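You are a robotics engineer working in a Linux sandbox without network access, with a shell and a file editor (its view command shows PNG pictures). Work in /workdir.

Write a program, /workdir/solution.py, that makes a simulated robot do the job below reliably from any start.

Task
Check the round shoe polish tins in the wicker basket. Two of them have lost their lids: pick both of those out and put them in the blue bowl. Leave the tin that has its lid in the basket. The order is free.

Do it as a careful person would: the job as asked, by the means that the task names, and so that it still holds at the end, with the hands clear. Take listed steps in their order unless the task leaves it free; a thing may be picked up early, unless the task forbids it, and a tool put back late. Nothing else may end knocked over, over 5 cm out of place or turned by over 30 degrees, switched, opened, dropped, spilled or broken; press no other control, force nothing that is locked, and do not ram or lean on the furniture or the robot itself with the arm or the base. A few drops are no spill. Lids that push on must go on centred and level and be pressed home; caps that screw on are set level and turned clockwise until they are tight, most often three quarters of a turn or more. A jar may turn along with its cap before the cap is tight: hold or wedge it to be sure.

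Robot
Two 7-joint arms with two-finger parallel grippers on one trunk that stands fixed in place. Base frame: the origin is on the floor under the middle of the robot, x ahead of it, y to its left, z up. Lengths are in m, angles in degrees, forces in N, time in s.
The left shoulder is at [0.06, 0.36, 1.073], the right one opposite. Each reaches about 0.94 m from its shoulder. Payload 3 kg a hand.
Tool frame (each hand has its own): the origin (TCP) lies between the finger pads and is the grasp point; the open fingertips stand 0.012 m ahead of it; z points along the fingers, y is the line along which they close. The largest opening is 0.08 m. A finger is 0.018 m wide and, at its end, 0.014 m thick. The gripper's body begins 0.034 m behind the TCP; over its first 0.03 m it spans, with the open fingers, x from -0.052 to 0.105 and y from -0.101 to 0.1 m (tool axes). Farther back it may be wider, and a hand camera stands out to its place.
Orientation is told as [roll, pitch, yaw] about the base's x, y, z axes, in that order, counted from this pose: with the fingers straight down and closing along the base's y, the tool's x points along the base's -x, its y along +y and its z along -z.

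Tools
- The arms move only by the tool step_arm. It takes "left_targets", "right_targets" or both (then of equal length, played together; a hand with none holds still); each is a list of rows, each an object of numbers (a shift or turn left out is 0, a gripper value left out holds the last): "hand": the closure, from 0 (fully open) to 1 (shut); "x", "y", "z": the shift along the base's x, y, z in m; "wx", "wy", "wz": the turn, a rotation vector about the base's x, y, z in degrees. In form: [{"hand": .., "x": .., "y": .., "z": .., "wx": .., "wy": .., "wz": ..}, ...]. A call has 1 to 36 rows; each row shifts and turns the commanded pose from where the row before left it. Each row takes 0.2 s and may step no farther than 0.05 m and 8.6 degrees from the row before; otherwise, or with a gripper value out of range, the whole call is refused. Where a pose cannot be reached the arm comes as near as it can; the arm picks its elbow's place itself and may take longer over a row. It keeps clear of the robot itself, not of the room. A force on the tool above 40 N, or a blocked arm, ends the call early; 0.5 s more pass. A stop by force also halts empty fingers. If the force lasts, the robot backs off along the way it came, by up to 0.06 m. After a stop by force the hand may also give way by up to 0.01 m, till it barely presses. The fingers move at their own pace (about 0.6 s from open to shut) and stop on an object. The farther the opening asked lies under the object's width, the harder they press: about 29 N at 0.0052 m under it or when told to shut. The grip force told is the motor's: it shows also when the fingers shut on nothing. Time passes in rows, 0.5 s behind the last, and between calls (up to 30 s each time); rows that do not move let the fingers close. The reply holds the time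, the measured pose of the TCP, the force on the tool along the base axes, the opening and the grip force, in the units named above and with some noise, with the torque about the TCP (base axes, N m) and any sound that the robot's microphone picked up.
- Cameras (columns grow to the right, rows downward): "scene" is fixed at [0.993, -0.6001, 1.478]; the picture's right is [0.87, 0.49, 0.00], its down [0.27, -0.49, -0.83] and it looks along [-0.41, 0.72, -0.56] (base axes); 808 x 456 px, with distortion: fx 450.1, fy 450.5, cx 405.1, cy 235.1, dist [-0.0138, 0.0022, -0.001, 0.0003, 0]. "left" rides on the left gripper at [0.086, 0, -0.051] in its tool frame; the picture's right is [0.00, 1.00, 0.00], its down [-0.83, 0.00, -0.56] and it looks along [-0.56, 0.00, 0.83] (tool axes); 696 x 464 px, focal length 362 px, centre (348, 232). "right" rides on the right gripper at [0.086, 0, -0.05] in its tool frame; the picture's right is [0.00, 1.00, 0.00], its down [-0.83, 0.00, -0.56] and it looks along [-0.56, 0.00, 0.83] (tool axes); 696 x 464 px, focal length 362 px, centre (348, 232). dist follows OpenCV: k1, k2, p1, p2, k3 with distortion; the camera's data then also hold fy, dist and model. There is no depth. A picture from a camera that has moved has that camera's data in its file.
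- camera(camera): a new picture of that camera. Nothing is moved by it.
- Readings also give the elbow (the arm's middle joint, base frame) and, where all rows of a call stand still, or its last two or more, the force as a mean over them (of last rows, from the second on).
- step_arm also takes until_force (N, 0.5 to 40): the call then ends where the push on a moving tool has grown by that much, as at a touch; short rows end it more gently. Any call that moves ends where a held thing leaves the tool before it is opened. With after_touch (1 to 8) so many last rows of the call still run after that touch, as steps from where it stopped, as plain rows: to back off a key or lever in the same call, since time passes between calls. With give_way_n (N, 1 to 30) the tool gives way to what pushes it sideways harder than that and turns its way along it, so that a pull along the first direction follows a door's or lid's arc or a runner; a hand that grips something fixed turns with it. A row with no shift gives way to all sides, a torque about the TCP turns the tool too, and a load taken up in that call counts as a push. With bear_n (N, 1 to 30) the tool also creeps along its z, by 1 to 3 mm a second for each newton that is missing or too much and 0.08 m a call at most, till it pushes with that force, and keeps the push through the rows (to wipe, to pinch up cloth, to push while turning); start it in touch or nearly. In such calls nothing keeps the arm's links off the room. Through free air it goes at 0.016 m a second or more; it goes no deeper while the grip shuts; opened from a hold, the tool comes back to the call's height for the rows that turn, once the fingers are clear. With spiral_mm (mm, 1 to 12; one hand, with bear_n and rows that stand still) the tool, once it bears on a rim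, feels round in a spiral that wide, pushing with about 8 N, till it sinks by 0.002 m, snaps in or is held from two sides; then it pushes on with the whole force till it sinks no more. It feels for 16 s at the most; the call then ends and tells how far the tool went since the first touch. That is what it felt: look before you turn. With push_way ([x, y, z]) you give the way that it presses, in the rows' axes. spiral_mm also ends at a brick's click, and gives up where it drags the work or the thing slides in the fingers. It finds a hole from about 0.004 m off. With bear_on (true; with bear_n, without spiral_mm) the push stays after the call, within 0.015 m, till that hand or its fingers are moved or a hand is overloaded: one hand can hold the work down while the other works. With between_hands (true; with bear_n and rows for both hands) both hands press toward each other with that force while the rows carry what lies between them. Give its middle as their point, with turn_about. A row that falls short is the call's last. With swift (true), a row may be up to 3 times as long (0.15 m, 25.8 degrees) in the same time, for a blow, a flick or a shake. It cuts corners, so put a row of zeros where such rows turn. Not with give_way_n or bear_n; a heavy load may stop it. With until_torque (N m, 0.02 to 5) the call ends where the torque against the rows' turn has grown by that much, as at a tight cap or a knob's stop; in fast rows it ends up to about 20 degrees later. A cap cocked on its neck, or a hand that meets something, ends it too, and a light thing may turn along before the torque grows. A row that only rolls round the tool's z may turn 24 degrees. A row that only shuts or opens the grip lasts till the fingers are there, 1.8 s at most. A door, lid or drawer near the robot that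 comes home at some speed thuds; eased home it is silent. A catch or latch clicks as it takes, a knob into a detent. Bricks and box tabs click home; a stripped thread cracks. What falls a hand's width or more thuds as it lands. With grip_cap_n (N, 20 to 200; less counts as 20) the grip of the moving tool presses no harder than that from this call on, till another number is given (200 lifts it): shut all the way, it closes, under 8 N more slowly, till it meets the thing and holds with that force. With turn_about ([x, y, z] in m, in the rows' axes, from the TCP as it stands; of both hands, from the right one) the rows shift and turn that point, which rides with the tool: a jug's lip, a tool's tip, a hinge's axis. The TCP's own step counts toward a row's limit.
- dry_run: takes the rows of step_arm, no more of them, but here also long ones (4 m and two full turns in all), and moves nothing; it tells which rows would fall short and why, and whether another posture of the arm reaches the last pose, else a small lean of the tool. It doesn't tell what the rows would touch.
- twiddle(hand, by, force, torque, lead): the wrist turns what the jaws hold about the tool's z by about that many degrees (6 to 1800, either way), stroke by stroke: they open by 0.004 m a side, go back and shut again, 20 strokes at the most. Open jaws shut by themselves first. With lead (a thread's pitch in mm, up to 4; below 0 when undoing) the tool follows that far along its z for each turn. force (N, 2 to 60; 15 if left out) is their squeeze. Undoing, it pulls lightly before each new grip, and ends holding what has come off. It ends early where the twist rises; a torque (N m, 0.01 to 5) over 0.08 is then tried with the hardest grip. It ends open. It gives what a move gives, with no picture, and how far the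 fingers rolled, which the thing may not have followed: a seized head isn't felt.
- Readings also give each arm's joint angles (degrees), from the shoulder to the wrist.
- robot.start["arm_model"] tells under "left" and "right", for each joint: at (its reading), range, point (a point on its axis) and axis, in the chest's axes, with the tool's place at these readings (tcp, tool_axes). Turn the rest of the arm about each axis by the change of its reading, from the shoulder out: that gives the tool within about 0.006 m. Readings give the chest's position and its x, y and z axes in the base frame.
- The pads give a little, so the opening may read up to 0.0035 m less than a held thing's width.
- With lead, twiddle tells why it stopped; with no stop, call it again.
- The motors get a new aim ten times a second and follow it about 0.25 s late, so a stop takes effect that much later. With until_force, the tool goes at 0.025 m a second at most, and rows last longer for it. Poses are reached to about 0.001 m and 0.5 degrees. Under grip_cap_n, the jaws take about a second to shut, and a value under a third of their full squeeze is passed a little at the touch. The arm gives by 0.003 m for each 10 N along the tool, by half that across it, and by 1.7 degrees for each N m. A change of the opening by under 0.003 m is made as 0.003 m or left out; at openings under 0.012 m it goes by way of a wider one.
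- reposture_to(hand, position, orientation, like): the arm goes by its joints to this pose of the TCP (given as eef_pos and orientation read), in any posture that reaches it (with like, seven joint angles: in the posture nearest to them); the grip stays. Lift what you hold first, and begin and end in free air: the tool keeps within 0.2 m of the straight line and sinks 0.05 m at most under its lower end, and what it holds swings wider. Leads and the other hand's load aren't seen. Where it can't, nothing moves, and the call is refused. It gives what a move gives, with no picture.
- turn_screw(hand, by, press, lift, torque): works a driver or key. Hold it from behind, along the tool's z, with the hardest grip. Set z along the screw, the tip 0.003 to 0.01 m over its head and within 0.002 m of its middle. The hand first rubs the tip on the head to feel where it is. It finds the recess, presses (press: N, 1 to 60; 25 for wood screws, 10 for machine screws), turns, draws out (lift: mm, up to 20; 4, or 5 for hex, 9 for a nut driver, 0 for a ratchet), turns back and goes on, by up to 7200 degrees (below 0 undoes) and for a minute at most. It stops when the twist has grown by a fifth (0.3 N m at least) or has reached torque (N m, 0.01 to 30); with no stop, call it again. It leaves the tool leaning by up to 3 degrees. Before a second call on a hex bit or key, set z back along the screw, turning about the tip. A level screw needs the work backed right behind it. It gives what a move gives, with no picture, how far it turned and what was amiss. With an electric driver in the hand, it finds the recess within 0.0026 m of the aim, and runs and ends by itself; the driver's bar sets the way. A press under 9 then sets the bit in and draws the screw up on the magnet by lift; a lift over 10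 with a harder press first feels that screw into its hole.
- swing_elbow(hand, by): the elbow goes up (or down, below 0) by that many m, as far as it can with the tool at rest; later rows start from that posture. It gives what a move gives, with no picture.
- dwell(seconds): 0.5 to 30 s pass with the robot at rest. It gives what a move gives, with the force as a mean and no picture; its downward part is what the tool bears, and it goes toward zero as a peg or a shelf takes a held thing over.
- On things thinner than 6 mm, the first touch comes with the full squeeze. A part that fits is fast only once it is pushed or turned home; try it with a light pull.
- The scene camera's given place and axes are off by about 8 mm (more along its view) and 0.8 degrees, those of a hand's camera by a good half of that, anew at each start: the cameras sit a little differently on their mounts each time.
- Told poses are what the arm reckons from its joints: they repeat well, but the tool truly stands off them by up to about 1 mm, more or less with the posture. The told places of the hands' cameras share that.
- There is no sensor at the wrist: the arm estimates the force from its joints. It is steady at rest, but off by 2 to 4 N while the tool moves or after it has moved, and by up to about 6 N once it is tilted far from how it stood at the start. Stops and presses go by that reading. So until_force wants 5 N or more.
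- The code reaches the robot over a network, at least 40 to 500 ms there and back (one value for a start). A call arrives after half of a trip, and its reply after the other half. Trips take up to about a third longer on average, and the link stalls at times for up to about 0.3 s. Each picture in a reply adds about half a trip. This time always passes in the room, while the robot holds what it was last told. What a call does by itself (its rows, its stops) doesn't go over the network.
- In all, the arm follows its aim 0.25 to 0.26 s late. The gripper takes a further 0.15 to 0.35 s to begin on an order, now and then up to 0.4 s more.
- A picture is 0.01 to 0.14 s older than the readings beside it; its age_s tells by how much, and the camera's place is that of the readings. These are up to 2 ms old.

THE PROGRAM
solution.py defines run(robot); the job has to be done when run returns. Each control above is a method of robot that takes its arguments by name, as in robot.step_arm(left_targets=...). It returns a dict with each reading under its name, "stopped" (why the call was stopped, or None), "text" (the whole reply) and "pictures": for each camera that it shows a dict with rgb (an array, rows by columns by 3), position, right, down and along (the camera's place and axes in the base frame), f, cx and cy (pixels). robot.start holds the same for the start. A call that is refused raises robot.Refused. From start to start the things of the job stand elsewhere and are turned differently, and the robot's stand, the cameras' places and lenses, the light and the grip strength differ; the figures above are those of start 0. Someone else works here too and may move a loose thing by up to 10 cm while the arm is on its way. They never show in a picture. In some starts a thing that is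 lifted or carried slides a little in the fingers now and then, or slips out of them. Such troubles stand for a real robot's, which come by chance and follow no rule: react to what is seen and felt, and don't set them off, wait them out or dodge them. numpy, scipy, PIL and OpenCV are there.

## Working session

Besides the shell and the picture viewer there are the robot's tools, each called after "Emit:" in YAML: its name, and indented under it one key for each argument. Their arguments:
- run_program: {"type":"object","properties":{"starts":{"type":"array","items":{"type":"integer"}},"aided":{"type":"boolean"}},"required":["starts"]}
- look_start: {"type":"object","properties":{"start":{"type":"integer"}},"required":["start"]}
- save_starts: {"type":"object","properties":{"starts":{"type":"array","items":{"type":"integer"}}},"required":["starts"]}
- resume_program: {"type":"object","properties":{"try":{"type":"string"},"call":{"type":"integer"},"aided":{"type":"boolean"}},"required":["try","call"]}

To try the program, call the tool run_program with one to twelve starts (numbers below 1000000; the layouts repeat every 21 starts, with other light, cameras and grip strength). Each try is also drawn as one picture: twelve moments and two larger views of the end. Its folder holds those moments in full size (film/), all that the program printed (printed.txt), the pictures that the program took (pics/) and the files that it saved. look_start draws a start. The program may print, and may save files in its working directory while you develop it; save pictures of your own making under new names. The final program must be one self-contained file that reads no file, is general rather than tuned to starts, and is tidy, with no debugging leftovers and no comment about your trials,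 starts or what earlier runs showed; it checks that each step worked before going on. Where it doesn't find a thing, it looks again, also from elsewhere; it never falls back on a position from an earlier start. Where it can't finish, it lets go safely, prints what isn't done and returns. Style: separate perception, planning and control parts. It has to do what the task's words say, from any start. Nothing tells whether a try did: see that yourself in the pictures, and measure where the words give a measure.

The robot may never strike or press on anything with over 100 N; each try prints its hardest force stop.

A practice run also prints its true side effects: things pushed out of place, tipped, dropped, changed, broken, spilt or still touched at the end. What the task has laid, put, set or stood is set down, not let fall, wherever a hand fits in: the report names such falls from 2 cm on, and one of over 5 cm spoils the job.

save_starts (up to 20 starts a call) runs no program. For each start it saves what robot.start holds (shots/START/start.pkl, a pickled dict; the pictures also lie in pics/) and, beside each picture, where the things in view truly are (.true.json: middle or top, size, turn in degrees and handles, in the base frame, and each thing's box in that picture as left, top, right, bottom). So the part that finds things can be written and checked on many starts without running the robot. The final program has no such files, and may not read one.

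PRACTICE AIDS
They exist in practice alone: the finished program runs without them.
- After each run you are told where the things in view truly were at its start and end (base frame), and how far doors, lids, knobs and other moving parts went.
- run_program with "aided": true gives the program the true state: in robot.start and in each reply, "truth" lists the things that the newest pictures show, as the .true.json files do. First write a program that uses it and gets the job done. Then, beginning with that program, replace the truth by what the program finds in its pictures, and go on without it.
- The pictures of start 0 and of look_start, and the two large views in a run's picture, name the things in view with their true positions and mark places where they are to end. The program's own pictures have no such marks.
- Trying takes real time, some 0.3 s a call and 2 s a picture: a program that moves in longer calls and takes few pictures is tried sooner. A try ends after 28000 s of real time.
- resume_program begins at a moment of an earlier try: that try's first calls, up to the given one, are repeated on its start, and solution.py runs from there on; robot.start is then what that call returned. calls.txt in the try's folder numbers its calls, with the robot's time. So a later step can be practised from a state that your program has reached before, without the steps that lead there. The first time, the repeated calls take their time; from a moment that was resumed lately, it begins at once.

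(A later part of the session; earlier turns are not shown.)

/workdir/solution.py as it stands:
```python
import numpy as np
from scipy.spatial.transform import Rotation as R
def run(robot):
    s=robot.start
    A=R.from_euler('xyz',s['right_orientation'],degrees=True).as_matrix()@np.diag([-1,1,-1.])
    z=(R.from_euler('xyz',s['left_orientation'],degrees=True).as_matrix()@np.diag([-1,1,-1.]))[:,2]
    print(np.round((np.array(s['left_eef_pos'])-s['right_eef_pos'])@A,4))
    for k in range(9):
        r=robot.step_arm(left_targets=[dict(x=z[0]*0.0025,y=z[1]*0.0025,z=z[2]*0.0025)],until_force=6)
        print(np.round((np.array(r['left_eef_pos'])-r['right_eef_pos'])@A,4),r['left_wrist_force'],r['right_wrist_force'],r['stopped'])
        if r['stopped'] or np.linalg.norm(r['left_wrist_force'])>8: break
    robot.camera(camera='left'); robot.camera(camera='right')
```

```bash
cd /workdir && cat mk.sh && wc -l src/* && cat src/a_head.py src/b_perc.py
```

```text
#!/bin/bash
cd /workdir; if [ "$1" = final ]; then cat src/*.py > solution.py; else cat src/*.py dev/wrap.py "$@" > solution.py; fi; python3 -m py_compile solution.py && echo built
  148 src/a_head.py
  298 src/b_perc.py
   94 src/c_world.py
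  286 src/d_plan.py
  389 src/e_ctrl.py
 1215 total
"""Put the two lidless shoe polish tins from the wicker basket into the blue bowl.

The hand does not fit into the bowl, so a tin held across its diameter could only be dropped in.
The right hand therefore lifts each tin by its diameter and offers it to the left hand, which
takes it by its faces, stands it on its edge in the bowl and tips it over onto its base.
"""
from dataclasses import dataclass, replace
from itertools import product

import cv2
import numpy as np
from scipy.ndimage import map_coordinates
from scipy.spatial.transform import Rotation

UP = np.array([0.0, 0.0, 1.0])

# The things of the job (m).
OPEN_TINS = 2
TIN_RADIUS, TIN_HEIGHT = 0.036, 0.020
BOWL_RADIUS, BOWL_HEIGHT, BOWL_FLOOR, BOWL_TAPER = 0.085, 0.111, 0.004, 0.24
BASKET_INSIDE = np.array([0.0745, 0.1145])
BASKET_RIM, BASKET_CORNER, BASKET_HEIGHT, BASKET_FLOOR = 0.005, 0.012, 0.045, 0.005
# Radius of each disc that is sought in the pictures, and by how many pixels blur widens it.
DISCS = {"polish": (0.0314, -1.0), "base": (0.036, 0.5), "lid": (0.0368, 0.0), "bowl": (BOWL_RADIUS, 0.0)}

# The hand, in its tool frame (m).
CAMERA_PLACE = np.array([0.0864, 0.0, -0.051])
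CAMERA_AXES = np.array([[0.0, -0.8267, -0.5627], [1.0, 0.0, 0.0], [0.0, -0.5627, 0.8267]])
PAD_EDGES = np.array([[[0.009, 0.0495, 0.0076], [0.009, 0.0495, -0.0069]],
                      [[0.008, 0.0472, -0.0079], [-0.008, 0.0472, -0.0079]],
                      [[0.009, 0.0425, 0.0086], [0.009, 0.0485, 0.0086]]])
PAD_MIDDLE = np.array([0.009, 0.044, -0.002])
FINGERTIP, PALM, FULL_OPENING = 0.012, 0.034, 0.08
STRAIGHT_DOWN = np.diag([-1.0, 1.0, -1.0])

# The arms (m, radians).
SHOULDER = {"left": np.array([0.06, 0.36, 1.073]), "right": np.array([0.06, -0.36, 1.073])}
SIDE = {"left": 1.0, "right": -1.0}
WRIST_BEHIND, WRIST_ASIDE, WRIST_REACH = 0.207, 0.088, 0.712
ROLL_MIDDLE, ROLL_RANGE = np.radians(45), np.radians(152)

# The way of working (m).
FACE_GRIP = 0.033       # from the tin's middle to the TCP of the hand that holds it by its faces
FACE_OPENING = 0.038    # of that hand as it comes to take the tin
FACE_APPROACH = 0.06    # from how far it comes
STAND_RANGE = 0.034     # how far from the bowl's middle its fingers may go
STAND_LEAN = 0.14       # radians by which it leans a tin that it stands on another
TIP_OPENING = 0.031     # of that hand as it tips the standing tin over
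TIP_PUSH = 0.044        # the sideways move that does so
MAX_ROWS, MAX_ROUNDS = 36, 40


def other(hand):
    return "left" if hand == "right" else "right"


def unit(vector):
    return vector / np.linalg.norm(vector, axis=-1, keepdims=True)


def turn(vector):
    """Rotation matrix of a rotation vector in radians."""
    return Rotation.from_rotvec(vector).as_matrix()


def gap(a, b):
    """Horizontal distance between points."""
    return np.linalg.norm(np.asarray(a)[..., :2] - np.asarray(b)[..., :2], axis=-1)


def corner_distance(a, b):
    """Signed distance from the region in which both a and b are negative."""
    return np.hypot(np.maximum(a, 0), np.maximum(b, 0)) + np.minimum(np.maximum(a, b), 0)


def circle(centre, normal, radius, count=72):
    first = unit(np.cross(normal, [0.6, 0.8, 0.0]) + 1e-9)
    angles = np.linspace(0, 2 * np.pi, count, endpoint=False)[:, None]
    return centre + radius * (np.cos(angles) * first + np.sin(angles) * np.cross(normal, first))


def at_height(point, height):
    return np.array([point[0], point[1], height])


@dataclass(eq=False)
class Tin:
    face: str            # which face is seen: "polish", "base" or "lid"
    centre: np.ndarray
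    normal: np.ndarray   # out of that face
    score: float = 0.0
    other_pose: tuple = None   # one picture leaves two choices of (centre, normal) for a leaning tin

    @property
    def tilt(self):
        return np.arccos(np.clip(self.normal[2], -1, 1))

    @property
    def half_height(self):
        return TIN_RADIUS * np.sin(self.tilt) + TIN_HEIGHT / 2 * abs(self.normal[2])

    def distance(self, points):
        along = (points - self.centre) @ self.normal
        across = np.linalg.norm(np.cross(points - self.centre, self.normal), axis=-1)
        return corner_distance(across - TIN_RADIUS, np.abs(along) - TIN_HEIGHT / 2)

    def rims(self):
        return np.vstack([circle(self.centre + side * TIN_HEIGHT / 2 * self.normal, self.normal, TIN_RADIUS, 24)
                          for side in (-1, 1)])


@dataclass(eq=False)
class Basket:
    rim: np.ndarray      # middle of the rim
    yaw: float

    def beyond_wall(self, points):
        """Horizontal distance from the inner side of the wall, negative within the basket."""
        local = np.abs(((points - self.rim) @ turn(self.yaw * UP))[..., :2]) - BASKET_INSIDE + BASKET_CORNER
        return corner_distance(local[..., 0], local[..., 1]) - BASKET_CORNER

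    def distance(self, points, outward=0.0):
        """Distance from the wall, taken as thicker by that much outward (inward, if negative)."""
        aside = np.abs(self.beyond_wall(points) - (BASKET_RIM + outward) / 2) - (BASKET_RIM + abs(outward)) / 2
        return corner_distance(aside, points[..., 2] - self.rim[2])


@dataclass(eq=False)
class Bowl:
    rim: np.ndarray      # middle of the rim

    def distance(self, points):
        """Distance from the bowl, taken as a solid cone."""
        below = self.rim[2] - points[..., 2]
        return corner_distance(gap(points, self.rim) - BOWL_RADIUS + BOWL_TAPER * np.maximum(below, 0), -below)

    def holds(self, tin):
        return self.distance(tin.centre) < -0.01


@dataclass(eq=False)
class Hold:
    """A tin held by its diameter."""
    face: str            # the face toward the palm
    centre: np.ndarray   # in the tool frame
    droop: float         # angle by which its edge opposite the camera hangs away from the palm


# ------------------------------------------------------------------------------------------------
# Perception
# ------------------------------------------------------------------------------------------------

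class View:
    """A hand camera's picture, with the camera's true seat on the hand taken into account."""

    def __init__(self, picture, seat=np.zeros(6)):
        told = np.column_stack([picture["right"], picture["down"], picture["along"]])
        self.tool_axes = told @ CAMERA_AXES.T
        self.tcp = picture["position"] - self.tool_axes @ CAMERA_PLACE
        self.origin = picture["position"] + told @ seat[:3]
        self.axes = told @ turn(seat[3:])
        self.focal, self.middle = picture["f"], np.array([picture["cx"], picture["cy"]])
        rgb = cv2.GaussianBlur(picture["rgb"].astype(np.float32) / 255, (0, 0), 0.9)
        self.light = rgb.mean(2)
        red, green, blue = np.log(cv2.GaussianBlur(rgb, (0, 0), 0.9) + 0.04).transpose(2, 0, 1)
        self.warm, self.red, self.magenta = red - blue, red - green, red + blue - 2 * green

    def project(self, points):
        local = (points - self.origin) @ self.axes
        return local[..., :2] / np.maximum(local[..., 2:], 1e-3) * self.focal + self.middle

    def rays(self, pixels):
        plane = (pixels - self.middle) / self.focal
        return unit(np.concatenate([plane, np.ones_like(plane[..., :1])], -1) @ self.axes.T)

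    def shows(self, pixels, margin=3):
        return np.all((pixels >= margin) & (pixels < np.array(self.light.shape[::-1]) - margin), -1)

    def behind_fingers(self, points):
        """Which of these points the open fingers hide."""
        eye, rays = (self.origin - self.tcp) @ self.tool_axes, (points - self.origin) @ self.tool_axes
        share = (PAD_MIDDLE[0] - eye[0]) / np.minimum(rays[:, 0], -1e-6)
        _, y, z = (eye + share[:, None] * rays).T
        return (share < 1) & (np.abs(np.abs(y) - PAD_MIDDLE[1]) < 0.013) & (z < FINGERTIP + 0.001)

    def outline(self, points, bleed=0.0):
        """Pixels and outward normals of a closed convex curve, widened by bleed pixels."""
        pixels = self.project(points)
        normals = unit((np.roll(pixels, -1, 0) - np.roll(pixels, 1, 0))[:, ::-1] * [1, -1] + 1e-9)
        normals *= np.sign(np.sum(normals * (pixels - pixels.mean(0))))
        return pixels + bleed * normals, normals

    def edge_channel(self, kind):
        """A channel that rises outward at the edge of that kind of disc, and the least rise per pixel."""
        return (self.light - 0.2 * self.red, 0.01) if kind == "polish" else (self.warm, 0.02)


def sample(channel, pixels):
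    return map_coordinates(channel, [pixels[..., 1], pixels[..., 0]], order=1, mode="nearest")


def fit_outline(outline, view, channel, rise, guess, spread, reaches, tolerance=0.9):
    """Move a model's outline onto the nearest places where the channel rises outward.

    Returns the model's parameters and the share of the outline that lies within tolerance of such an edge.
    """
    guess, spread = np.array(guess, float), np.array(spread, float)
    values = guess.copy()
    for reach in reaches:
        pixels, normals = outline(values)
        steps = np.arange(-reach - 1, reach + 1.01, 0.25)
        profiles = sample(channel, pixels[:, None] + steps[:, None] * normals[:, None])
        slopes = (profiles[:, 8:] - profiles[:, :-8]) / 2
        best = slopes.argmax(1)
        found = view.shows(pixels) & (slopes.max(1) > rise) & (best > 0) & (best < slopes.shape[1] - 1)
        offsets = steps[4:-4][best]
        jacobian = np.column_stack([np.sum((outline(values + 0.01 * change)[0] - pixels) * normals, 1) * 100
                                    for change in np.diag(spread)])
        step = np.zeros(len(values))
        for scale in (reach, reach / 3, 0.8, 0.5):
            weights = found / (1 + ((offsets - jacobian @ step) / scale) ** 2)
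            step = np.linalg.solve(jacobian.T @ (weights[:, None] * jacobian) + np.eye(len(values)),
                                   jacobian.T @ (weights * offsets) - (values - guess) / spread)
        values += step * spread
    return values, float(np.mean(found & (np.abs(offsets - jacobian @ step) < tolerance)))


def find_camera_seat(picture):
    """Shift and turn of a hand camera on its mount, from the pads of the open fingers."""
    view = View(picture)
    edges = (np.concatenate([PAD_EDGES, PAD_EDGES * [1, -1, 1]]) - CAMERA_PLACE) @ CAMERA_AXES
    pads = (np.repeat([PAD_MIDDLE, PAD_MIDDLE * [1, -1, 1]], 3, 0) - CAMERA_PLACE) @ CAMERA_AXES
    points = np.linspace(edges[:, 0], edges[:, 1], 12, axis=1).reshape(-1, 3)

    def pixels_of(local):
        return local[..., :2] / local[..., 2:] * view.focal + view.middle

    ends = pixels_of(edges)
    normals = unit((ends[:, 1] - ends[:, 0])[:, ::-1] * [1, -1])
    normals *= np.sign(np.sum((ends.mean(1) - pixels_of(pads)) * normals, 1))[:, None]
    normals = np.repeat(normals, 12, 0)
    shifts = np.mgrid[-13:14, -13:14, -20:21].reshape(3, -1).T / 1000
    shade = cv2.GaussianBlur(np.log(view.light + 0.05), (0, 0), 1.8)
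    down, right = np.gradient(shade)
    votes = sum(sample(np.clip(right * normal[0] + down * normal[1], -0.1, 0.12), pixels_of(point - shifts))
                for point, normal in zip(points[::2], normals[::2]))
    return fit_outline(lambda seat: (pixels_of((points - seat[:3]) @ turn(seat[3:])), normals), view, view.light,
                       0.012, [*shifts[votes.argmax()], 0, 0, 0], [0.005] * 3 + [0.001, 0.001, 0.004], (5, 3, 2))


def round_patches(channel, levels):
    """Contours of the nearly elliptic patches in which the channel exceeds one of the levels."""
    seen = []
    for level in levels:
        mask = cv2.morphologyEx((channel > level).astype(np.uint8), cv2.MORPH_OPEN, np.ones((5, 5), np.uint8))
        for contour in cv2.findContours(mask, cv2.RETR_LIST, cv2.CHAIN_APPROX_NONE)[0]:
            area = cv2.contourArea(contour)
            if area < 500:
                continue
            (u, v), (width, height), _ = cv2.fitEllipse(contour)
            shape = np.array([u, v, width, height])
            full = area > 0.88 * cv2.contourArea(cv2.convexHull(contour))
            if (full and abs(area / (np.pi * width * height / 4) - 1) < 0.08 and width > 0.2 * height
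                    and all(np.abs(shape - other).max() > 0.06 * height for other in seen)):
                seen.append(shape)
                yield contour[:, 0].astype(float)


def circle_poses(view, contour, radius):
    """Both poses (centre, normal) of a circle of that radius that has this contour in the picture."""
    x, y = ((contour - view.middle) / view.focal).T
    a, b, c, d, e, f = np.linalg.svd(np.column_stack([x * x, x * y, y * y, x, y, x ** 0]), False)[2][-1]
    cone = np.array([[a, b / 2, d / 2], [b / 2, c, e / 2], [d / 2, e / 2, f]])
    (low, mid, high), vectors = np.linalg.eigh(-np.sign(np.linalg.det(cone)) * cone)
    if mid <= 0:
        return
    along, across = vectors[:, 0] * np.sign(vectors[2, 0]), vectors[:, 2]
    g, h = np.sqrt((high - mid) / (high - low)), np.sqrt((mid - low) / (high - low))
    for side in (1, -1):
        centre = radius / np.sqrt(-high * low) * (side * g * low * across + h * high * along)
        yield view.origin + view.axes @ centre, view.axes @ -(side * g * across + h * along)


def fit_disc(view, kind, centre, normal, level):
    """Refine a disc's pose on the picture's edges; a level one keeps its normal."""
    radius, bleed = DISCS[kind]
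    tangents = circle(np.zeros(3), normal, 1.0, 4)[:2]

    def normal_of(values):
        return normal if level else unit(normal + values[3:] @ tangents)

    size = radius * view.focal / np.linalg.norm(centre - view.origin)
    values, support = fit_outline(lambda v: view.outline(circle(v[:3], normal_of(v), radius), bleed),
                                  view, *view.edge_channel(kind), [*centre] + [0, 0] * (not level),
                                  [0.01] * 3 + [0.2] * 2 * (not level), (int(3 + size / 10), 4, 3, 2),
                                  max(0.9, size / 65))
    return values[:3], normal_of(values), support


def level_votes(view, channel, middle, span, shapes, soft):
    """For each level outline and each place on the plane through middle: how well the channel rises across it.

    Returns the places and one map of votes for each shape.
    """
    cell = 0.002
    steps = np.arange(-span, span, cell / 2)
    places = middle + np.stack([*np.meshgrid(steps, steps, indexing="ij"), np.zeros((len(steps),) * 2)], -1)
    pixels = view.project(places).astype(np.float32)
    flat = cv2.GaussianBlur(cv2.remap(channel, pixels, None, cv2.INTER_LINEAR, borderMode=cv2.BORDER_REPLICATE),
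                            (0, 0), 1.5)[::2, ::2]
    slope = np.stack(np.gradient(flat))
    slope *= view.shows(pixels[::2, ::2]) / (np.linalg.norm(slope, axis=0) + soft)
    maps = []
    for shape in shapes:
        normals = unit(np.cross(np.roll(shape, -1, 0) - np.roll(shape, 1, 0), UP))
        size = int(np.abs(shape).max() / cell) + 2
        kernels = np.zeros((2 * size + 1, 2 * size + 1, 2), np.float32)
        np.add.at(kernels, tuple((np.round(shape[:, :2] / cell).astype(int) + size).T), normals[:, :2] / len(shape))
        maps.append(sum(cv2.filter2D(slope[k], -1, kernels[..., k], borderType=cv2.BORDER_CONSTANT) for k in (0, 1)))
    return places[::2, ::2], np.array(maps)


def level_circles(view, channel, height, radius, soft, least):
    """Centres of level circles of that radius at that height, best first."""
    middle = at_height(view.origin + 0.3 * view.axes[:, 2], height)
    places, (votes,) = level_votes(view, channel, middle, 0.4, [circle(np.zeros(3), UP, radius, 240)], soft)
    peaks = (votes > least) & (votes == cv2.dilate(votes, np.ones((15, 15), np.uint8)))
    return places[peaks][np.argsort(-votes[peaks])[:8]]


def face_kind(view, centre, normal, radius):
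    """What a disc looks like: dark red polish, a plain metal base, a printed lid or none of them."""
    inner = np.concatenate([circle(centre, normal, share * radius, 36) for share in (0.2, 0.5, 0.8)])
    inner = view.project(inner[~view.behind_fingers(inner)])
    inner = inner[view.shows(inner)]
    if len(inner) < 60:
        return None
    dark, light, bright = np.percentile(sample(view.light, inner), [15, 50, 85])
    warm, red, magenta = (np.median(sample(channel, inner)) for channel in (view.warm, view.red, view.magenta))
    rings = view.project(np.array([circle(centre, normal, share * radius) for share in (1.03, 1.08, 1.2)]))
    if red > 0.1 and magenta > 0.04:
        return "polish" if np.median(sample(view.light, rings[:2]).max(0)) > 1.15 * light else None
    if abs(warm) < 0.3 and abs(magenta) < 0.2 and np.median(sample(view.warm, rings[2])) > warm + 0.2:
        return "lid" if bright > 2.4 * dark else "base" if light > 0.15 else None
    return None


def read_tin(view, face, centre, normal=None):
    """The tin with a face at about this pose (level, if no normal is given), if the picture bears that out."""
    radius = DISCS[face][0]
    level, other = normal is None, None
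    normal = UP if level else normal
    if face_kind(view, centre, normal, radius) != face:
        return None
    centre, normal, support = fit_disc(view, face, centre, normal, level)
    if not level:
        poses = sorted(circle_poses(view, view.project(circle(centre, normal, radius)), radius),
                       key=lambda pose: -pose[1][2])
        if not poses or poses[0][1][2] > np.cos(np.radians(9)):
            return poses and read_tin(view, face, poses[0][0])
        (centre, normal), other = poses[0], (poses[1][0] - poses[1][1] * TIN_HEIGHT / 2, poses[1][1])
    least = 0.7 if not level else 0.35 if face == "lid" else 0.5
    if support < least or face_kind(view, centre, normal, radius) != face:
        return None
    return Tin(face, centre - normal * TIN_HEIGHT / 2, normal, support, other)


def find_tins(view, table):
    """All tins that the picture shows on or near the table, best supported first."""
    top = table + TIN_HEIGHT + BASKET_FLOOR / 2
    found = [read_tin(view, "polish", centre)
             for centre in level_circles(view, -view.magenta, top, DISCS["polish"][0], 0.03, 0.2)]
    found += [read_tin(view, face, centre) for centre in level_circles(view, view.warm, top, TIN_RADIUS, 0.05, 0.2)
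              for face in ("base", "lid")]
    for channel, levels, face in ((view.magenta, np.arange(-0.1, 0.35, 0.05), "polish"),
                                  (-np.log(view.light + 0.02), np.arange(0.7, 2.5, 0.2), "polish"),
                                  (-view.warm, np.arange(-0.5, 0.15, 0.1), "base")):
        for contour in round_patches(channel, levels):
            pose = next(circle_poses(view, contour, DISCS[face][0]), None)
            found.append(pose and read_tin(view, face, *pose))
    tins = []
    for tin in sorted(filter(None, found), key=lambda tin: -tin.score):
        ray = unit(tin.centre - view.origin)
        if (-0.005 < tin.centre[2] - table < 0.07
                and all(np.linalg.norm(np.cross(kept.centre - view.origin, ray)) > 0.02 for kept in tins)):
            tins.append(tin)
    return tins


def find_bowl(view, heights):
    """The blue bowl, with its rim sought at these heights, or None."""
    best, best_support = None, 0.4
    for height in heights:
        for centre in level_circles(view, view.warm, height, BOWL_RADIUS, 0.03, 0.15)[:3]:
            inner = view.project(circle(centre, UP, 0.85 * BOWL_RADIUS))
            inner = inner[view.shows(inner)]
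            if len(inner) > 30 and np.median(sample(view.warm, inner)) < -0.2:
                rim, _, support = fit_disc(view, "bowl", centre, UP, True)
                if support > best_support and abs(rim[2] - height) < 0.025:
                    best, best_support = Bowl(rim), support
    return best


def basket_outline(x, y, z, yaw):
    """Inner edge of the basket's rim, anticlockwise."""
    angles = np.linspace(0, np.pi / 2, 4)[:, None]
    bend = BASKET_CORNER * np.hstack([np.cos(angles), np.sin(angles)]) + BASKET_INSIDE - BASKET_CORNER
    quarter = np.vstack([np.linspace([BASKET_INSIDE[0], 0], bend[0], 22)[1:-1], bend,
                         np.linspace(bend[-1], [0, BASKET_INSIDE[1]], 14)[1:-1]])
    half = np.vstack([quarter, quarter[::-1] * [-1, 1]])
    return np.pad(np.vstack([half, -half]), ((0, 0), (0, 1))) @ turn(yaw * UP).T + [x, y, z]


def find_basket(view, near, table, yaws):
    """The basket around that point, from the step between its shaded wall and its pale rim, or None."""
    def outline(values):
        points = basket_outline(*values[:2], table + BASKET_HEIGHT, values[2])
        outward = np.cross(np.roll(points, -1, 0) - np.roll(points, 1, 0), UP)
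        inner_side_shows = np.sum(outward * (points - view.origin), 1) > 0
        return view.project(points - BASKET_RIM * UP * inner_side_shows[:, None]), view.outline(points)[1]

    shade = np.log(view.light + 0.05)
    middle = at_height(near, table + BASKET_HEIGHT - BASKET_RIM / 2)
    places, votes = level_votes(view, shade, middle, 0.26, [basket_outline(0, 0, 0, yaw) for yaw in yaws], 0.05)
    which, *place = np.unravel_index(votes.argmax(), votes.shape)
    values, support = fit_outline(outline, view, shade, 0.015, [*places[tuple(place)][:2], yaws[which]],
                                  [0.005, 0.005, 0.03], (7, 4, 3))
    if votes.max() < 0.3 or support < 0.25 or view.shows(outline(values)[0]).mean() < 0.7:
        return None
    return Basket(at_height(values, table + BASKET_HEIGHT), values[2])


def find_seat_in_hand(view, hold):
    """How a tin that is held by its diameter sits between the fingers now."""
    radius, bleed = DISCS[hold.face]

    def outline(values):
        normal = view.tool_axes @ [-np.sin(values[2]), 0, -np.cos(values[2])]
        centre = view.tcp + view.tool_axes @ [values[0], 0, values[1]]
        return view.outline(circle(centre + normal * TIN_HEIGHT / 2, normal, radius, 120), bleed)

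    values, support = fit_outline(outline, view, *view.edge_channel(hold.face),
                                  [hold.centre[0], hold.centre[2], hold.droop], [0.003, 0.003, 0.1], (22, 10, 4, 3))
    return replace(hold, centre=np.array([values[0], 0, values[1]]), droop=values[2]) if support > 0.3 else hold
```

```bash
cd /workdir && cat src/c_world.py src/d_plan.py
```

```text
class World:
    """What the pictures so far tell about the table, the bowl, the basket and the tins."""

    def __init__(self):
        self.table = self.bowl = self.basket = self.lidded = None
        self.loose = []          # lidless tins outside the bowl
        self.in_bowl = []        # tins last seen in the bowl, with centres relative to its rim
        self.bowl_count = 0      # how many have been laid or seen in it
        self.tumbled = False     # once a tin has fallen, it may lie base up
        self.views = []

    def measure_table(self, view):
        """Find the bowl at whatever height it stands; its rim tells the height of the table."""
        bowl = find_bowl(view, np.arange(0.75, view.origin[2] - 0.1, 0.02))
        if bowl:
            self.bowl, self.table = bowl, bowl.rim[2] - BOWL_HEIGHT
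        return bowl is not None

    def update_bowl(self, view):
        bowl = find_bowl(view, [self.table + BOWL_HEIGHT])
        if bowl:
            self.bowl = Bowl(at_height(bowl.rim, self.table + BOWL_HEIGHT))
        return bowl is not None

    def update(self, view):
        """Take in a picture. Returns the loose tins that it shows."""
        self.views = self.views[-11:] + [view]
        self.update_bowl(view)
        tins = find_tins(view, self.table)
        if gap(view.origin, self.bowl.rim) < BOWL_RADIUS + 0.02:
            self.update_contents([tin for tin in tins if self.bowl.holds(tin)])
        tins = [tin for tin in tins if not self.bowl.holds(tin)]
        self.update_basket(view, tins)
        self.update_lidded(view, [tin for tin in tins if tin.face == "lid"])
        seen = [self.merge(tin) for tin in tins if tin.face == "polish" or tin.face == "base" and self.tumbled
                and not (self.lidded and np.linalg.norm(tin.centre - self.lidded.centre) < 0.025)]
        self.loose = seen + [old for old in self.loose if all(gap(old.centre, new.centre) > 0.055 for new in seen)]
        return seen

    def update_contents(self, tins):
        """Note the tins seen in the bowl; a level one that lies a layer up hides another."""
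        self.in_bowl = [replace(tin, centre=tin.centre - self.bowl.rim) for tin in tins] or self.in_bowl
        stacked = any(tin.centre[2] - tin.half_height > self.table + BOWL_FLOOR + 0.012 for tin in tins)
        self.bowl_count = max(self.bowl_count, len(tins), 2 * stacked)

    def update_basket(self, view, tins):
        if self.basket:
            basket = find_basket(view, self.basket.rim, self.table, self.basket.yaw + np.radians(np.arange(-9, 10, 3)))
            if basket and (not self.lidded or basket.beyond_wall(self.lidded.centre) < -0.025):
                self.basket = basket
        elif tins:
            middle = np.median([tin.centre for tin in tins], 0)
            self.basket = find_basket(view, middle, self.table, np.radians(np.arange(-90, 90, 3)))

    def update_lidded(self, view, lids):
        for lid in lids:
            top = lid.centre + TIN_HEIGHT / 2 * UP - view.origin
            height = self.table + BASKET_FLOOR + TIN_HEIGHT + 0.003
            centre = view.origin + top * (height - view.origin[2]) / top[2] - TIN_HEIGHT / 2 * UP
            if np.linalg.norm(centre - lid.centre) < 0.02 and self.basket and self.basket.beyond_wall(centre) < -0.02:
                self.lidded = replace(lid, centre=centre)
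                return

    def merge(self, tin):
        """Settle which way a leaning tin faces, by comparing with what an earlier picture showed."""
        old = next((old for old in self.loose if np.linalg.norm(old.centre - tin.centre) < 0.025), None)
        if not (old and tin.other_pose):
            return tin
        earlier = [old.normal] + ([old.other_pose[1]] if old.other_pose else [])
        poses = [(tin.centre, tin.normal), tin.other_pose]
        misfits = [min(np.linalg.norm(normal - known) for known in earlier) for _, normal in poses]
        if min(misfits) < 0.2 and max(misfits) > 2 * min(misfits) + 0.1:
            centre, normal = poses[int(np.argmin(misfits))]
            return replace(tin, centre=centre, normal=normal, other_pose=None)
        return tin

    def floor_at(self, point):
        return self.table + BASKET_FLOOR * bool(self.basket and self.basket.beyond_wall(point) < 0)

    def is_bare(self, points):
        """Whether these places are known to be the basket's floor or bare wood."""
        points = points * [1, 1, 0] + self.table * UP
        bare = self.basket.beyond_wall(points) < 0 if self.basket else np.zeros(points.shape[:-1], bool)
        for view in self.views:
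            pixels = view.project(points)
            bare |= view.shows(pixels) & (sample(view.warm, pixels) > 0.3) & (sample(view.magenta, pixels) < 0.03)
        return bare

    def clearance(self, points, but=None):
        """Distance of each point from the bowl, the basket's wall and the tins other than that one."""
        things = [self.bowl, self.basket, self.lidded] + self.loose
        return np.min([thing.distance(points) for thing in things if thing and thing is not but], 0)


# ------------------------------------------------------------------------------------------------
# Planning
# ------------------------------------------------------------------------------------------------

def attitude(yaw, pitch=0.0):
    """Tool axes: straight down, turned by yaw, then pitched about the closing line (camera up, if positive)."""
    return turn(yaw * UP) @ STRAIGHT_DOWN @ turn([0, pitch, 0])


def heading(hand, point):
    return np.arctan2(*(point - SHOULDER[hand])[1::-1])


def wrap(angle):
    return (angle + np.pi) % (2 * np.pi) - np.pi


def reach_margin(hand, position, axes):
    """How much farther the arm could stretch at that pose; negative if it is out of reach."""
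    x, y, z = (SHOULDER[hand] - position) @ axes + [0, 0, WRIST_BEHIND]
    if abs(wrap(np.arctan2(y, x) + SIDE[hand] * ROLL_MIDDLE)) > ROLL_RANGE:
        return -1.0
    return WRIST_REACH - np.hypot(np.hypot(x, y) - WRIST_ASIDE, z)


def within_reach(hand, position, axes):
    """That pose, drawn toward the shoulder by as little as the arm's reach asks."""
    inward = unit((SHOULDER[hand] - position) * [1, 1, 0])
    places = position + np.arange(0, 0.06, 0.003)[:, None] * inward
    return next((place for place in places if reach_margin(hand, place, axes) > 0.002), position), axes


def lean_and_yaw(hand, position, axes):
    """An attitude as a lean (rotation vector) and a yaw that stays within the wrist's range when interpolated."""
    pivot = np.cross(-UP, axes[:, 2])
    lean = unit(pivot + 1e-12) * np.arctan2(np.linalg.norm(pivot), -axes[2, 2])
    upright = turn(-lean) @ axes @ STRAIGHT_DOWN
    middle = heading(hand, position) - SIDE[hand] * ROLL_MIDDLE
    return np.append(lean, middle + wrap(np.arctan2(upright[1, 0], upright[0, 0]) - middle))


def path_rows(hand, path, step):
    """Rows for step_arm that lead from the first pose through the others, by at most step in each."""
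    rows, last = [], path[0]
    for goal in path[1:]:
        start, end = (np.append(pose[0], lean_and_yaw(hand, *pose)) for pose in (last, goal))
        angle = np.linalg.norm(end[3:6] - start[3:6]) + abs(end[6] - start[6])
        count = int(np.ceil(max(np.linalg.norm(end[:3] - start[:3]) / step, angle / np.radians(8)) - 0.02))
        for values in np.linspace(start, end, count + 1)[1:]:
            pose = values[:3], turn(values[3:6]) @ attitude(values[6])
            change = [*(pose[0] - last[0]), *Rotation.from_matrix(pose[1] @ last[1].T).as_rotvec(degrees=True)]
            rows.append(dict(zip(("x", "y", "z", "wx", "wy", "wz"), map(float, change))))
            last = pose
    return rows


def park_pose(hand):
    return SHOULDER[hand] + [0.42, 0.04 * SIDE[hand], 0.13], attitude(0.0)


def view_pose(hand, target, height, yaw, ahead=0.4):
    """A pose whose camera stands that high over the target and sees it, or None if it is out of reach."""
    for pitch in np.radians([0, -10, -20]):
        axes = attitude(yaw, pitch)
        camera = target + height * (UP + np.tan(np.arctan(ahead) - pitch) * attitude(yaw)[:, 0])
        position = camera - axes @ CAMERA_PLACE
        if reach_margin(hand, position, axes) > 0.005:
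            return position, axes
    return None


def search_places(world, likeliest):
    """Places at which to look for a loose tin, each with a yaw to look from, the likeliest first."""
    basket, bowl = world.basket.rim, at_height(world.bowl.rim, world.basket.rim[2])
    line = unit(bowl - basket)
    places = [basket, (basket + bowl) / 2, bowl - 0.13 * line, bowl + 0.14 * line, basket - 0.2 * line,
              bowl + 0.3 * line]
    for yaw, place in product((0.0, 1.3, -1.2, 2.6), places if likeliest is None else [likeliest] + places):
        yield at_height(place, world.table), yaw if place[1] < 0.05 else -yaw


def hand_points():
    """Points on the surface of the open hand that may touch something, in the tool frame."""
    fingers = [(x, side * y, z) for z, outer in ((FINGERTIP, 0.054), (0.002, 0.054), (-0.007, 0.055), (-0.016, 0.06),
                                                 (-0.025, 0.064), (-PALM, 0.067))
               for x in (-0.009, 0.0, 0.009) for y in (FULL_OPENING / 2, outer) for side in (-1, 1)]
    body = [(x, y, z) for x in (-0.052, 0.035) for y in np.linspace(-0.1, 0.1, 9) for z in (-PALM, -0.065, -0.1)]
    camera = [(x, y, z) for x, z in ((0.105, -0.038), (0.105, -0.07), (0.085, -0.05)) for y in (-0.035, 0.0, 0.035)]
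    return np.array(fingers + body + camera)


HAND_POINTS = hand_points()


def hand_clearance(world, position, axes, way, but):
    """Least distance of the open hand from anything, as it comes to that pose against the direction way."""
    points = position + HAND_POINTS @ axes.T
    swept = points + np.array([0, 0.012, 0.025, 0.045, 0.08])[:, None, None] * way
    far_side = -0.025 * np.sign(world.basket.beyond_wall(position))   # so that no finger straddles the wall
    return min(world.clearance(swept, but).min(), world.basket.distance(swept, far_side).min(),
               points[:, 2].min() - world.floor_at(position) + 0.006)


@dataclass(eq=False)
class Grip:
    """Where a hand takes a tin by its diameter, and what for: to "offer", to "relay" or to "drag" it."""
    hand: str
    tin: Tin
    axes: np.ndarray
    offset: float        # of the fingers from the tin's middle, along the tool's x
    purpose: str
    cost: float = 0.0
    shift: np.ndarray = None   # of a drag

    @property
    def position(self):
        rise = max(0.004 + 0.006 * abs(self.axes[2, 0]), self.tin.half_height - PALM + 0.002)
        return self.tin.centre + rise * UP + self.offset * self.axes[:, 0] * [1, 1, 0]

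    @property
    def way_out(self):
        return -self.axes[:, 2] if self.purpose == "drag" else UP

    def pose_at(self, height):
        """The pose at that height on the hand's way in."""
        return self.position + (height - self.position[2]) * self.way_out / self.way_out[2], self.axes

    @property
    def hold(self):
        x, _, z = self.tin.normal @ self.axes
        return Hold(self.tin.face, (self.tin.centre - self.position) @ self.axes, np.arctan2(-x, -z))


def room_around(world, tin, centre):
    """Free space round a level tin if it lay there; the hand needs more of it beside the tall bowl."""
    rim = circle(centre, UP, TIN_RADIUS, 24)
    return min(world.clearance(rim, tin).min(), gap(centre, world.bowl.rim) - BOWL_RADIUS - 0.06)


def plan_drag(world, grip):
    """The shift that draws a hemmed-in tin to where it has most room, or None."""
    tin = grip.tin
    now = min(world.clearance(circle(tin.centre, UP, TIN_RADIUS, 24), tin).min(), 0)
    best, best_room = None, room_around(world, tin, tin.centre) + 0.008
    for shift in np.vstack([circle(np.zeros(3), UP, length, 16) for length in (0.02, 0.035, 0.05, 0.07)]):
        end = tin.centre + shift
        room = min(room_around(world, tin, end), 0.035) - 0.1 * np.linalg.norm(shift)
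        if (room > best_room and reach_margin(grip.hand, grip.position + shift, grip.axes) > 0
                and world.clearance(circle(tin.centre + shift / 2, UP, TIN_RADIUS, 24), tin).min() > now - 0.002
                and world.is_bare(circle(end, UP, 0.03, 8)).mean() > 0.7
                and hand_clearance(world, grip.position + shift, grip.axes, grip.way_out, tin) > -0.001):
            best, best_room = shift, room
    return best


def grip_choices(world, tin):
    """Grips on a tin that an arm reaches and that leave the hand clear of everything else."""
    level = tin.tilt < 0.05
    if level:
        yaws, offsets = np.radians(np.arange(-180, 180, 5)), (0, -0.006, 0.006, -0.014, 0.014, -0.021, 0.021)
    else:
        yaws, offsets = np.arctan2(*tin.normal[1::-1]) + np.array([0, np.pi]), (0, -0.005, 0.005)
    free_above = gap(tin.centre, world.bowl.rim) > BOWL_RADIUS + TIN_RADIUS + 0.004
    for hand, yaw, pitch in product(SIDE, yaws, np.radians([0, -5, -12, -20, 10, 20, 30])):
        axes = attitude(yaw, pitch)
        if reach_margin(hand, tin.centre, axes) < -0.02:
            continue
        for offset in offsets:
            grip = Grip(hand, tin, axes, offset, "relay" if free_above and abs(offset) < 0.007 else "drag")
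            if grip.purpose == "relay" and hand == "right" and -0.1 < grip.hold.droop < 0.55:
                grip.purpose = "offer"
            if reach_margin(hand, grip.position + 0.03 * grip.way_out, axes) < 0.001:
                continue
            clearance = hand_clearance(world, grip.position, axes, grip.way_out, tin)
            if clearance > -0.002:
                twist = abs(wrap(yaw - heading(hand, tin.centre)))
                grip.cost = ({"offer": 0, "relay": 10, "drag": 14}[grip.purpose] + 150 * abs(offset) + 6 * abs(pitch)
                             + 0.3 * twist + 2 * max(twist - 1.6, 0) + 150 * max(0.014 - clearance, 0)
                             + 2500 * max(0.003 - clearance, 0))
                yield grip


def plan_grip(world, failures):
    """The best next grip on any loose tin, shunning those that have failed before; None if there is none."""
    grips = [grip for tin in world.loose if not tin.other_pose for grip in grip_choices(world, tin)]
    for grip in grips:
        grip.cost += sum(6 * abs(grip.axes[:, 1] @ failed.axes[:, 1]) ** 12
                         for failed in failures if gap(failed.tin.centre, grip.tin.centre) < 0.008)
    shortlist = sorted(grips, key=lambda grip: grip.cost)[:150]
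    for grip in shortlist:
        tips = grip.position + np.outer([-0.052, 0.052], grip.axes[:, 1])
        grip.cost += 3 * np.sum(~world.is_bare(tips))
    for grip in sorted(shortlist, key=lambda grip: grip.cost):
        if grip.purpose == "drag":
            grip.shift = plan_drag(world, grip)
        if grip.purpose != "drag" or grip.shift is not None:
            return grip
    return None


def resting_places(world, near):
    """Free places for a level tin that the right hand reaches from above, the best first."""
    places = []
    for x, y in product(np.arange(-0.15, 0.16, 0.0125), np.arange(-0.45, 0.3, 0.0125)):
        centre = at_height(near + [x, y, 0], world.floor_at(near + [x, y, 0]) + TIN_HEIGHT / 2)
        if reach_margin("right", centre, attitude(heading("right", centre))) > 0.005:
            room = room_around(world, None, centre)
            if room > 0.008:
                places.append((np.hypot(x, y) - 8 * min(room, 0.035), centre))
    for _, centre in sorted(places, key=lambda place: place[0]):
        if world.is_bare(np.vstack([circle(centre, UP, radius, 12) for radius in (0.02, 0.04, 0.065)])).sum() >= 35:
            yield centre


def plan_rest(world, hand, hold, near):
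    """The pose at which a hand sets its tin down, as level as it can, or None."""
    for centre in resting_places(world, near):
        for share in (1.0, 0.5, 0.0):
            pitch = -np.clip(hold.droop, -0.5, 0.35) * share
            tilt = abs(hold.droop + pitch)
            lift = TIN_RADIUS * np.sin(tilt) + TIN_HEIGHT / 2 * (abs(np.cos(tilt)) - 1)
            for twist in sorted(np.radians(np.arange(-105, 106, 15)), key=abs):
                axes = attitude(heading(hand, centre) + twist, pitch)
                position = centre + lift * UP - axes @ hold.centre
                if reach_margin(hand, position, axes) > 0 and hand_clearance(world, position, axes, UP, None) > 0.004:
                    return position, axes
    return None


def taking_pose(centre, giver_axes, hold):
    """Where the left hand takes a tin by its faces, at the edge opposite the right hand's camera."""
    edge = giver_axes @ [-np.cos(hold.droop), 0, np.sin(hold.droop)]
    normal = giver_axes @ [-np.sin(hold.droop), 0, -np.cos(hold.droop)]
    return centre + FACE_GRIP * edge, np.column_stack([np.cross(normal, edge), -normal, -edge])


def plan_offer(world, hold):
    """The right hand's pose for the handover: over the bowl, or as near to it as both arms reach."""
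    best, best_cost = None, np.inf
    toward = unit((SHOULDER["right"] - world.bowl.rim) * [1, 1, 0])
    for yaw, lean in product(np.radians([90, 80, 70, 60, 50]), np.radians([45, 55])):
        axes = attitude(yaw, -lean)
        taker, taker_axes = taking_pose(np.zeros(3), axes, hold)
        lowest = min(*(HAND_POINTS - hold.centre) @ axes[2], *taker[2] + HAND_POINTS @ taker_axes[2], -0.04)
        approach = taker - FACE_APPROACH * taker_axes[:, 2]
        for distance in np.arange(0, 0.4, 0.01):
            centre = world.bowl.rim + distance * toward + (0.012 - lowest) * UP
            position = centre - axes @ hold.centre
            if min(reach_margin("right", position, axes), reach_margin("left", centre + taker, taker_axes),
                   reach_margin("left", centre + approach, taker_axes) + 0.006) > 0.012:
                cost = max(distance, 0.015) + 0.03 * abs(yaw - np.pi / 2) + 0.15 * abs(lean - np.pi / 4 - hold.droop)
                if cost < best_cost:
                    best, best_cost = (position, axes), cost
                break
    return best


def plan_carry(start, offer, hold):
    """The right hand's poses up to the offer; it holds the tin level as far as it reaches that way."""
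    level = attitude(lean_and_yaw("right", *offer)[3], -np.clip(hold.droop, 0, 0.5))
    stages = [(point, level) for point in np.linspace(offer[0], start, 20)
              if reach_margin("right", point, level) > 0.008]
    return stages[:1] + [offer]


def plan_stand(world, face, attempt):
    """Where the left hand stands its tin on edge in the bowl, and the push that tips it over onto its base.

    On a tin that lies there, it stands well within that one's edge and leans the way it is to fall.
    """
    rim = world.bowl.rim
    for pitch in np.radians([0, 5, 10, 15, 20]):
        axes = attitude(0.0, -pitch)
        if reach_margin("left", rim, axes) > 0.004:
            break
    tip = axes[:, 1] * (1 if face == "polish" else -1)
    across = np.cross(UP, tip)
    along, aside, height = -STAND_RANGE, 0.0, 0.002 - PALM + 0.05 * np.sin(pitch)
    if world.bowl_count:
        lying = world.in_bowl[0].centre if world.in_bowl else np.zeros(3)
        along, aside, height = lying @ tip - 0.02, np.clip(lying @ across, -0.015, 0.015), height + 0.013
        axes = turn(STAND_LEAN * across) @ axes
    along = np.clip(along + (0, 0.025, -0.02)[attempt % 3], -STAND_RANGE, 0.015)
    return rim + along * tip + aside * across + height * UP, axes, min(TIP_PUSH, STAND_RANGE - along) * tip
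```

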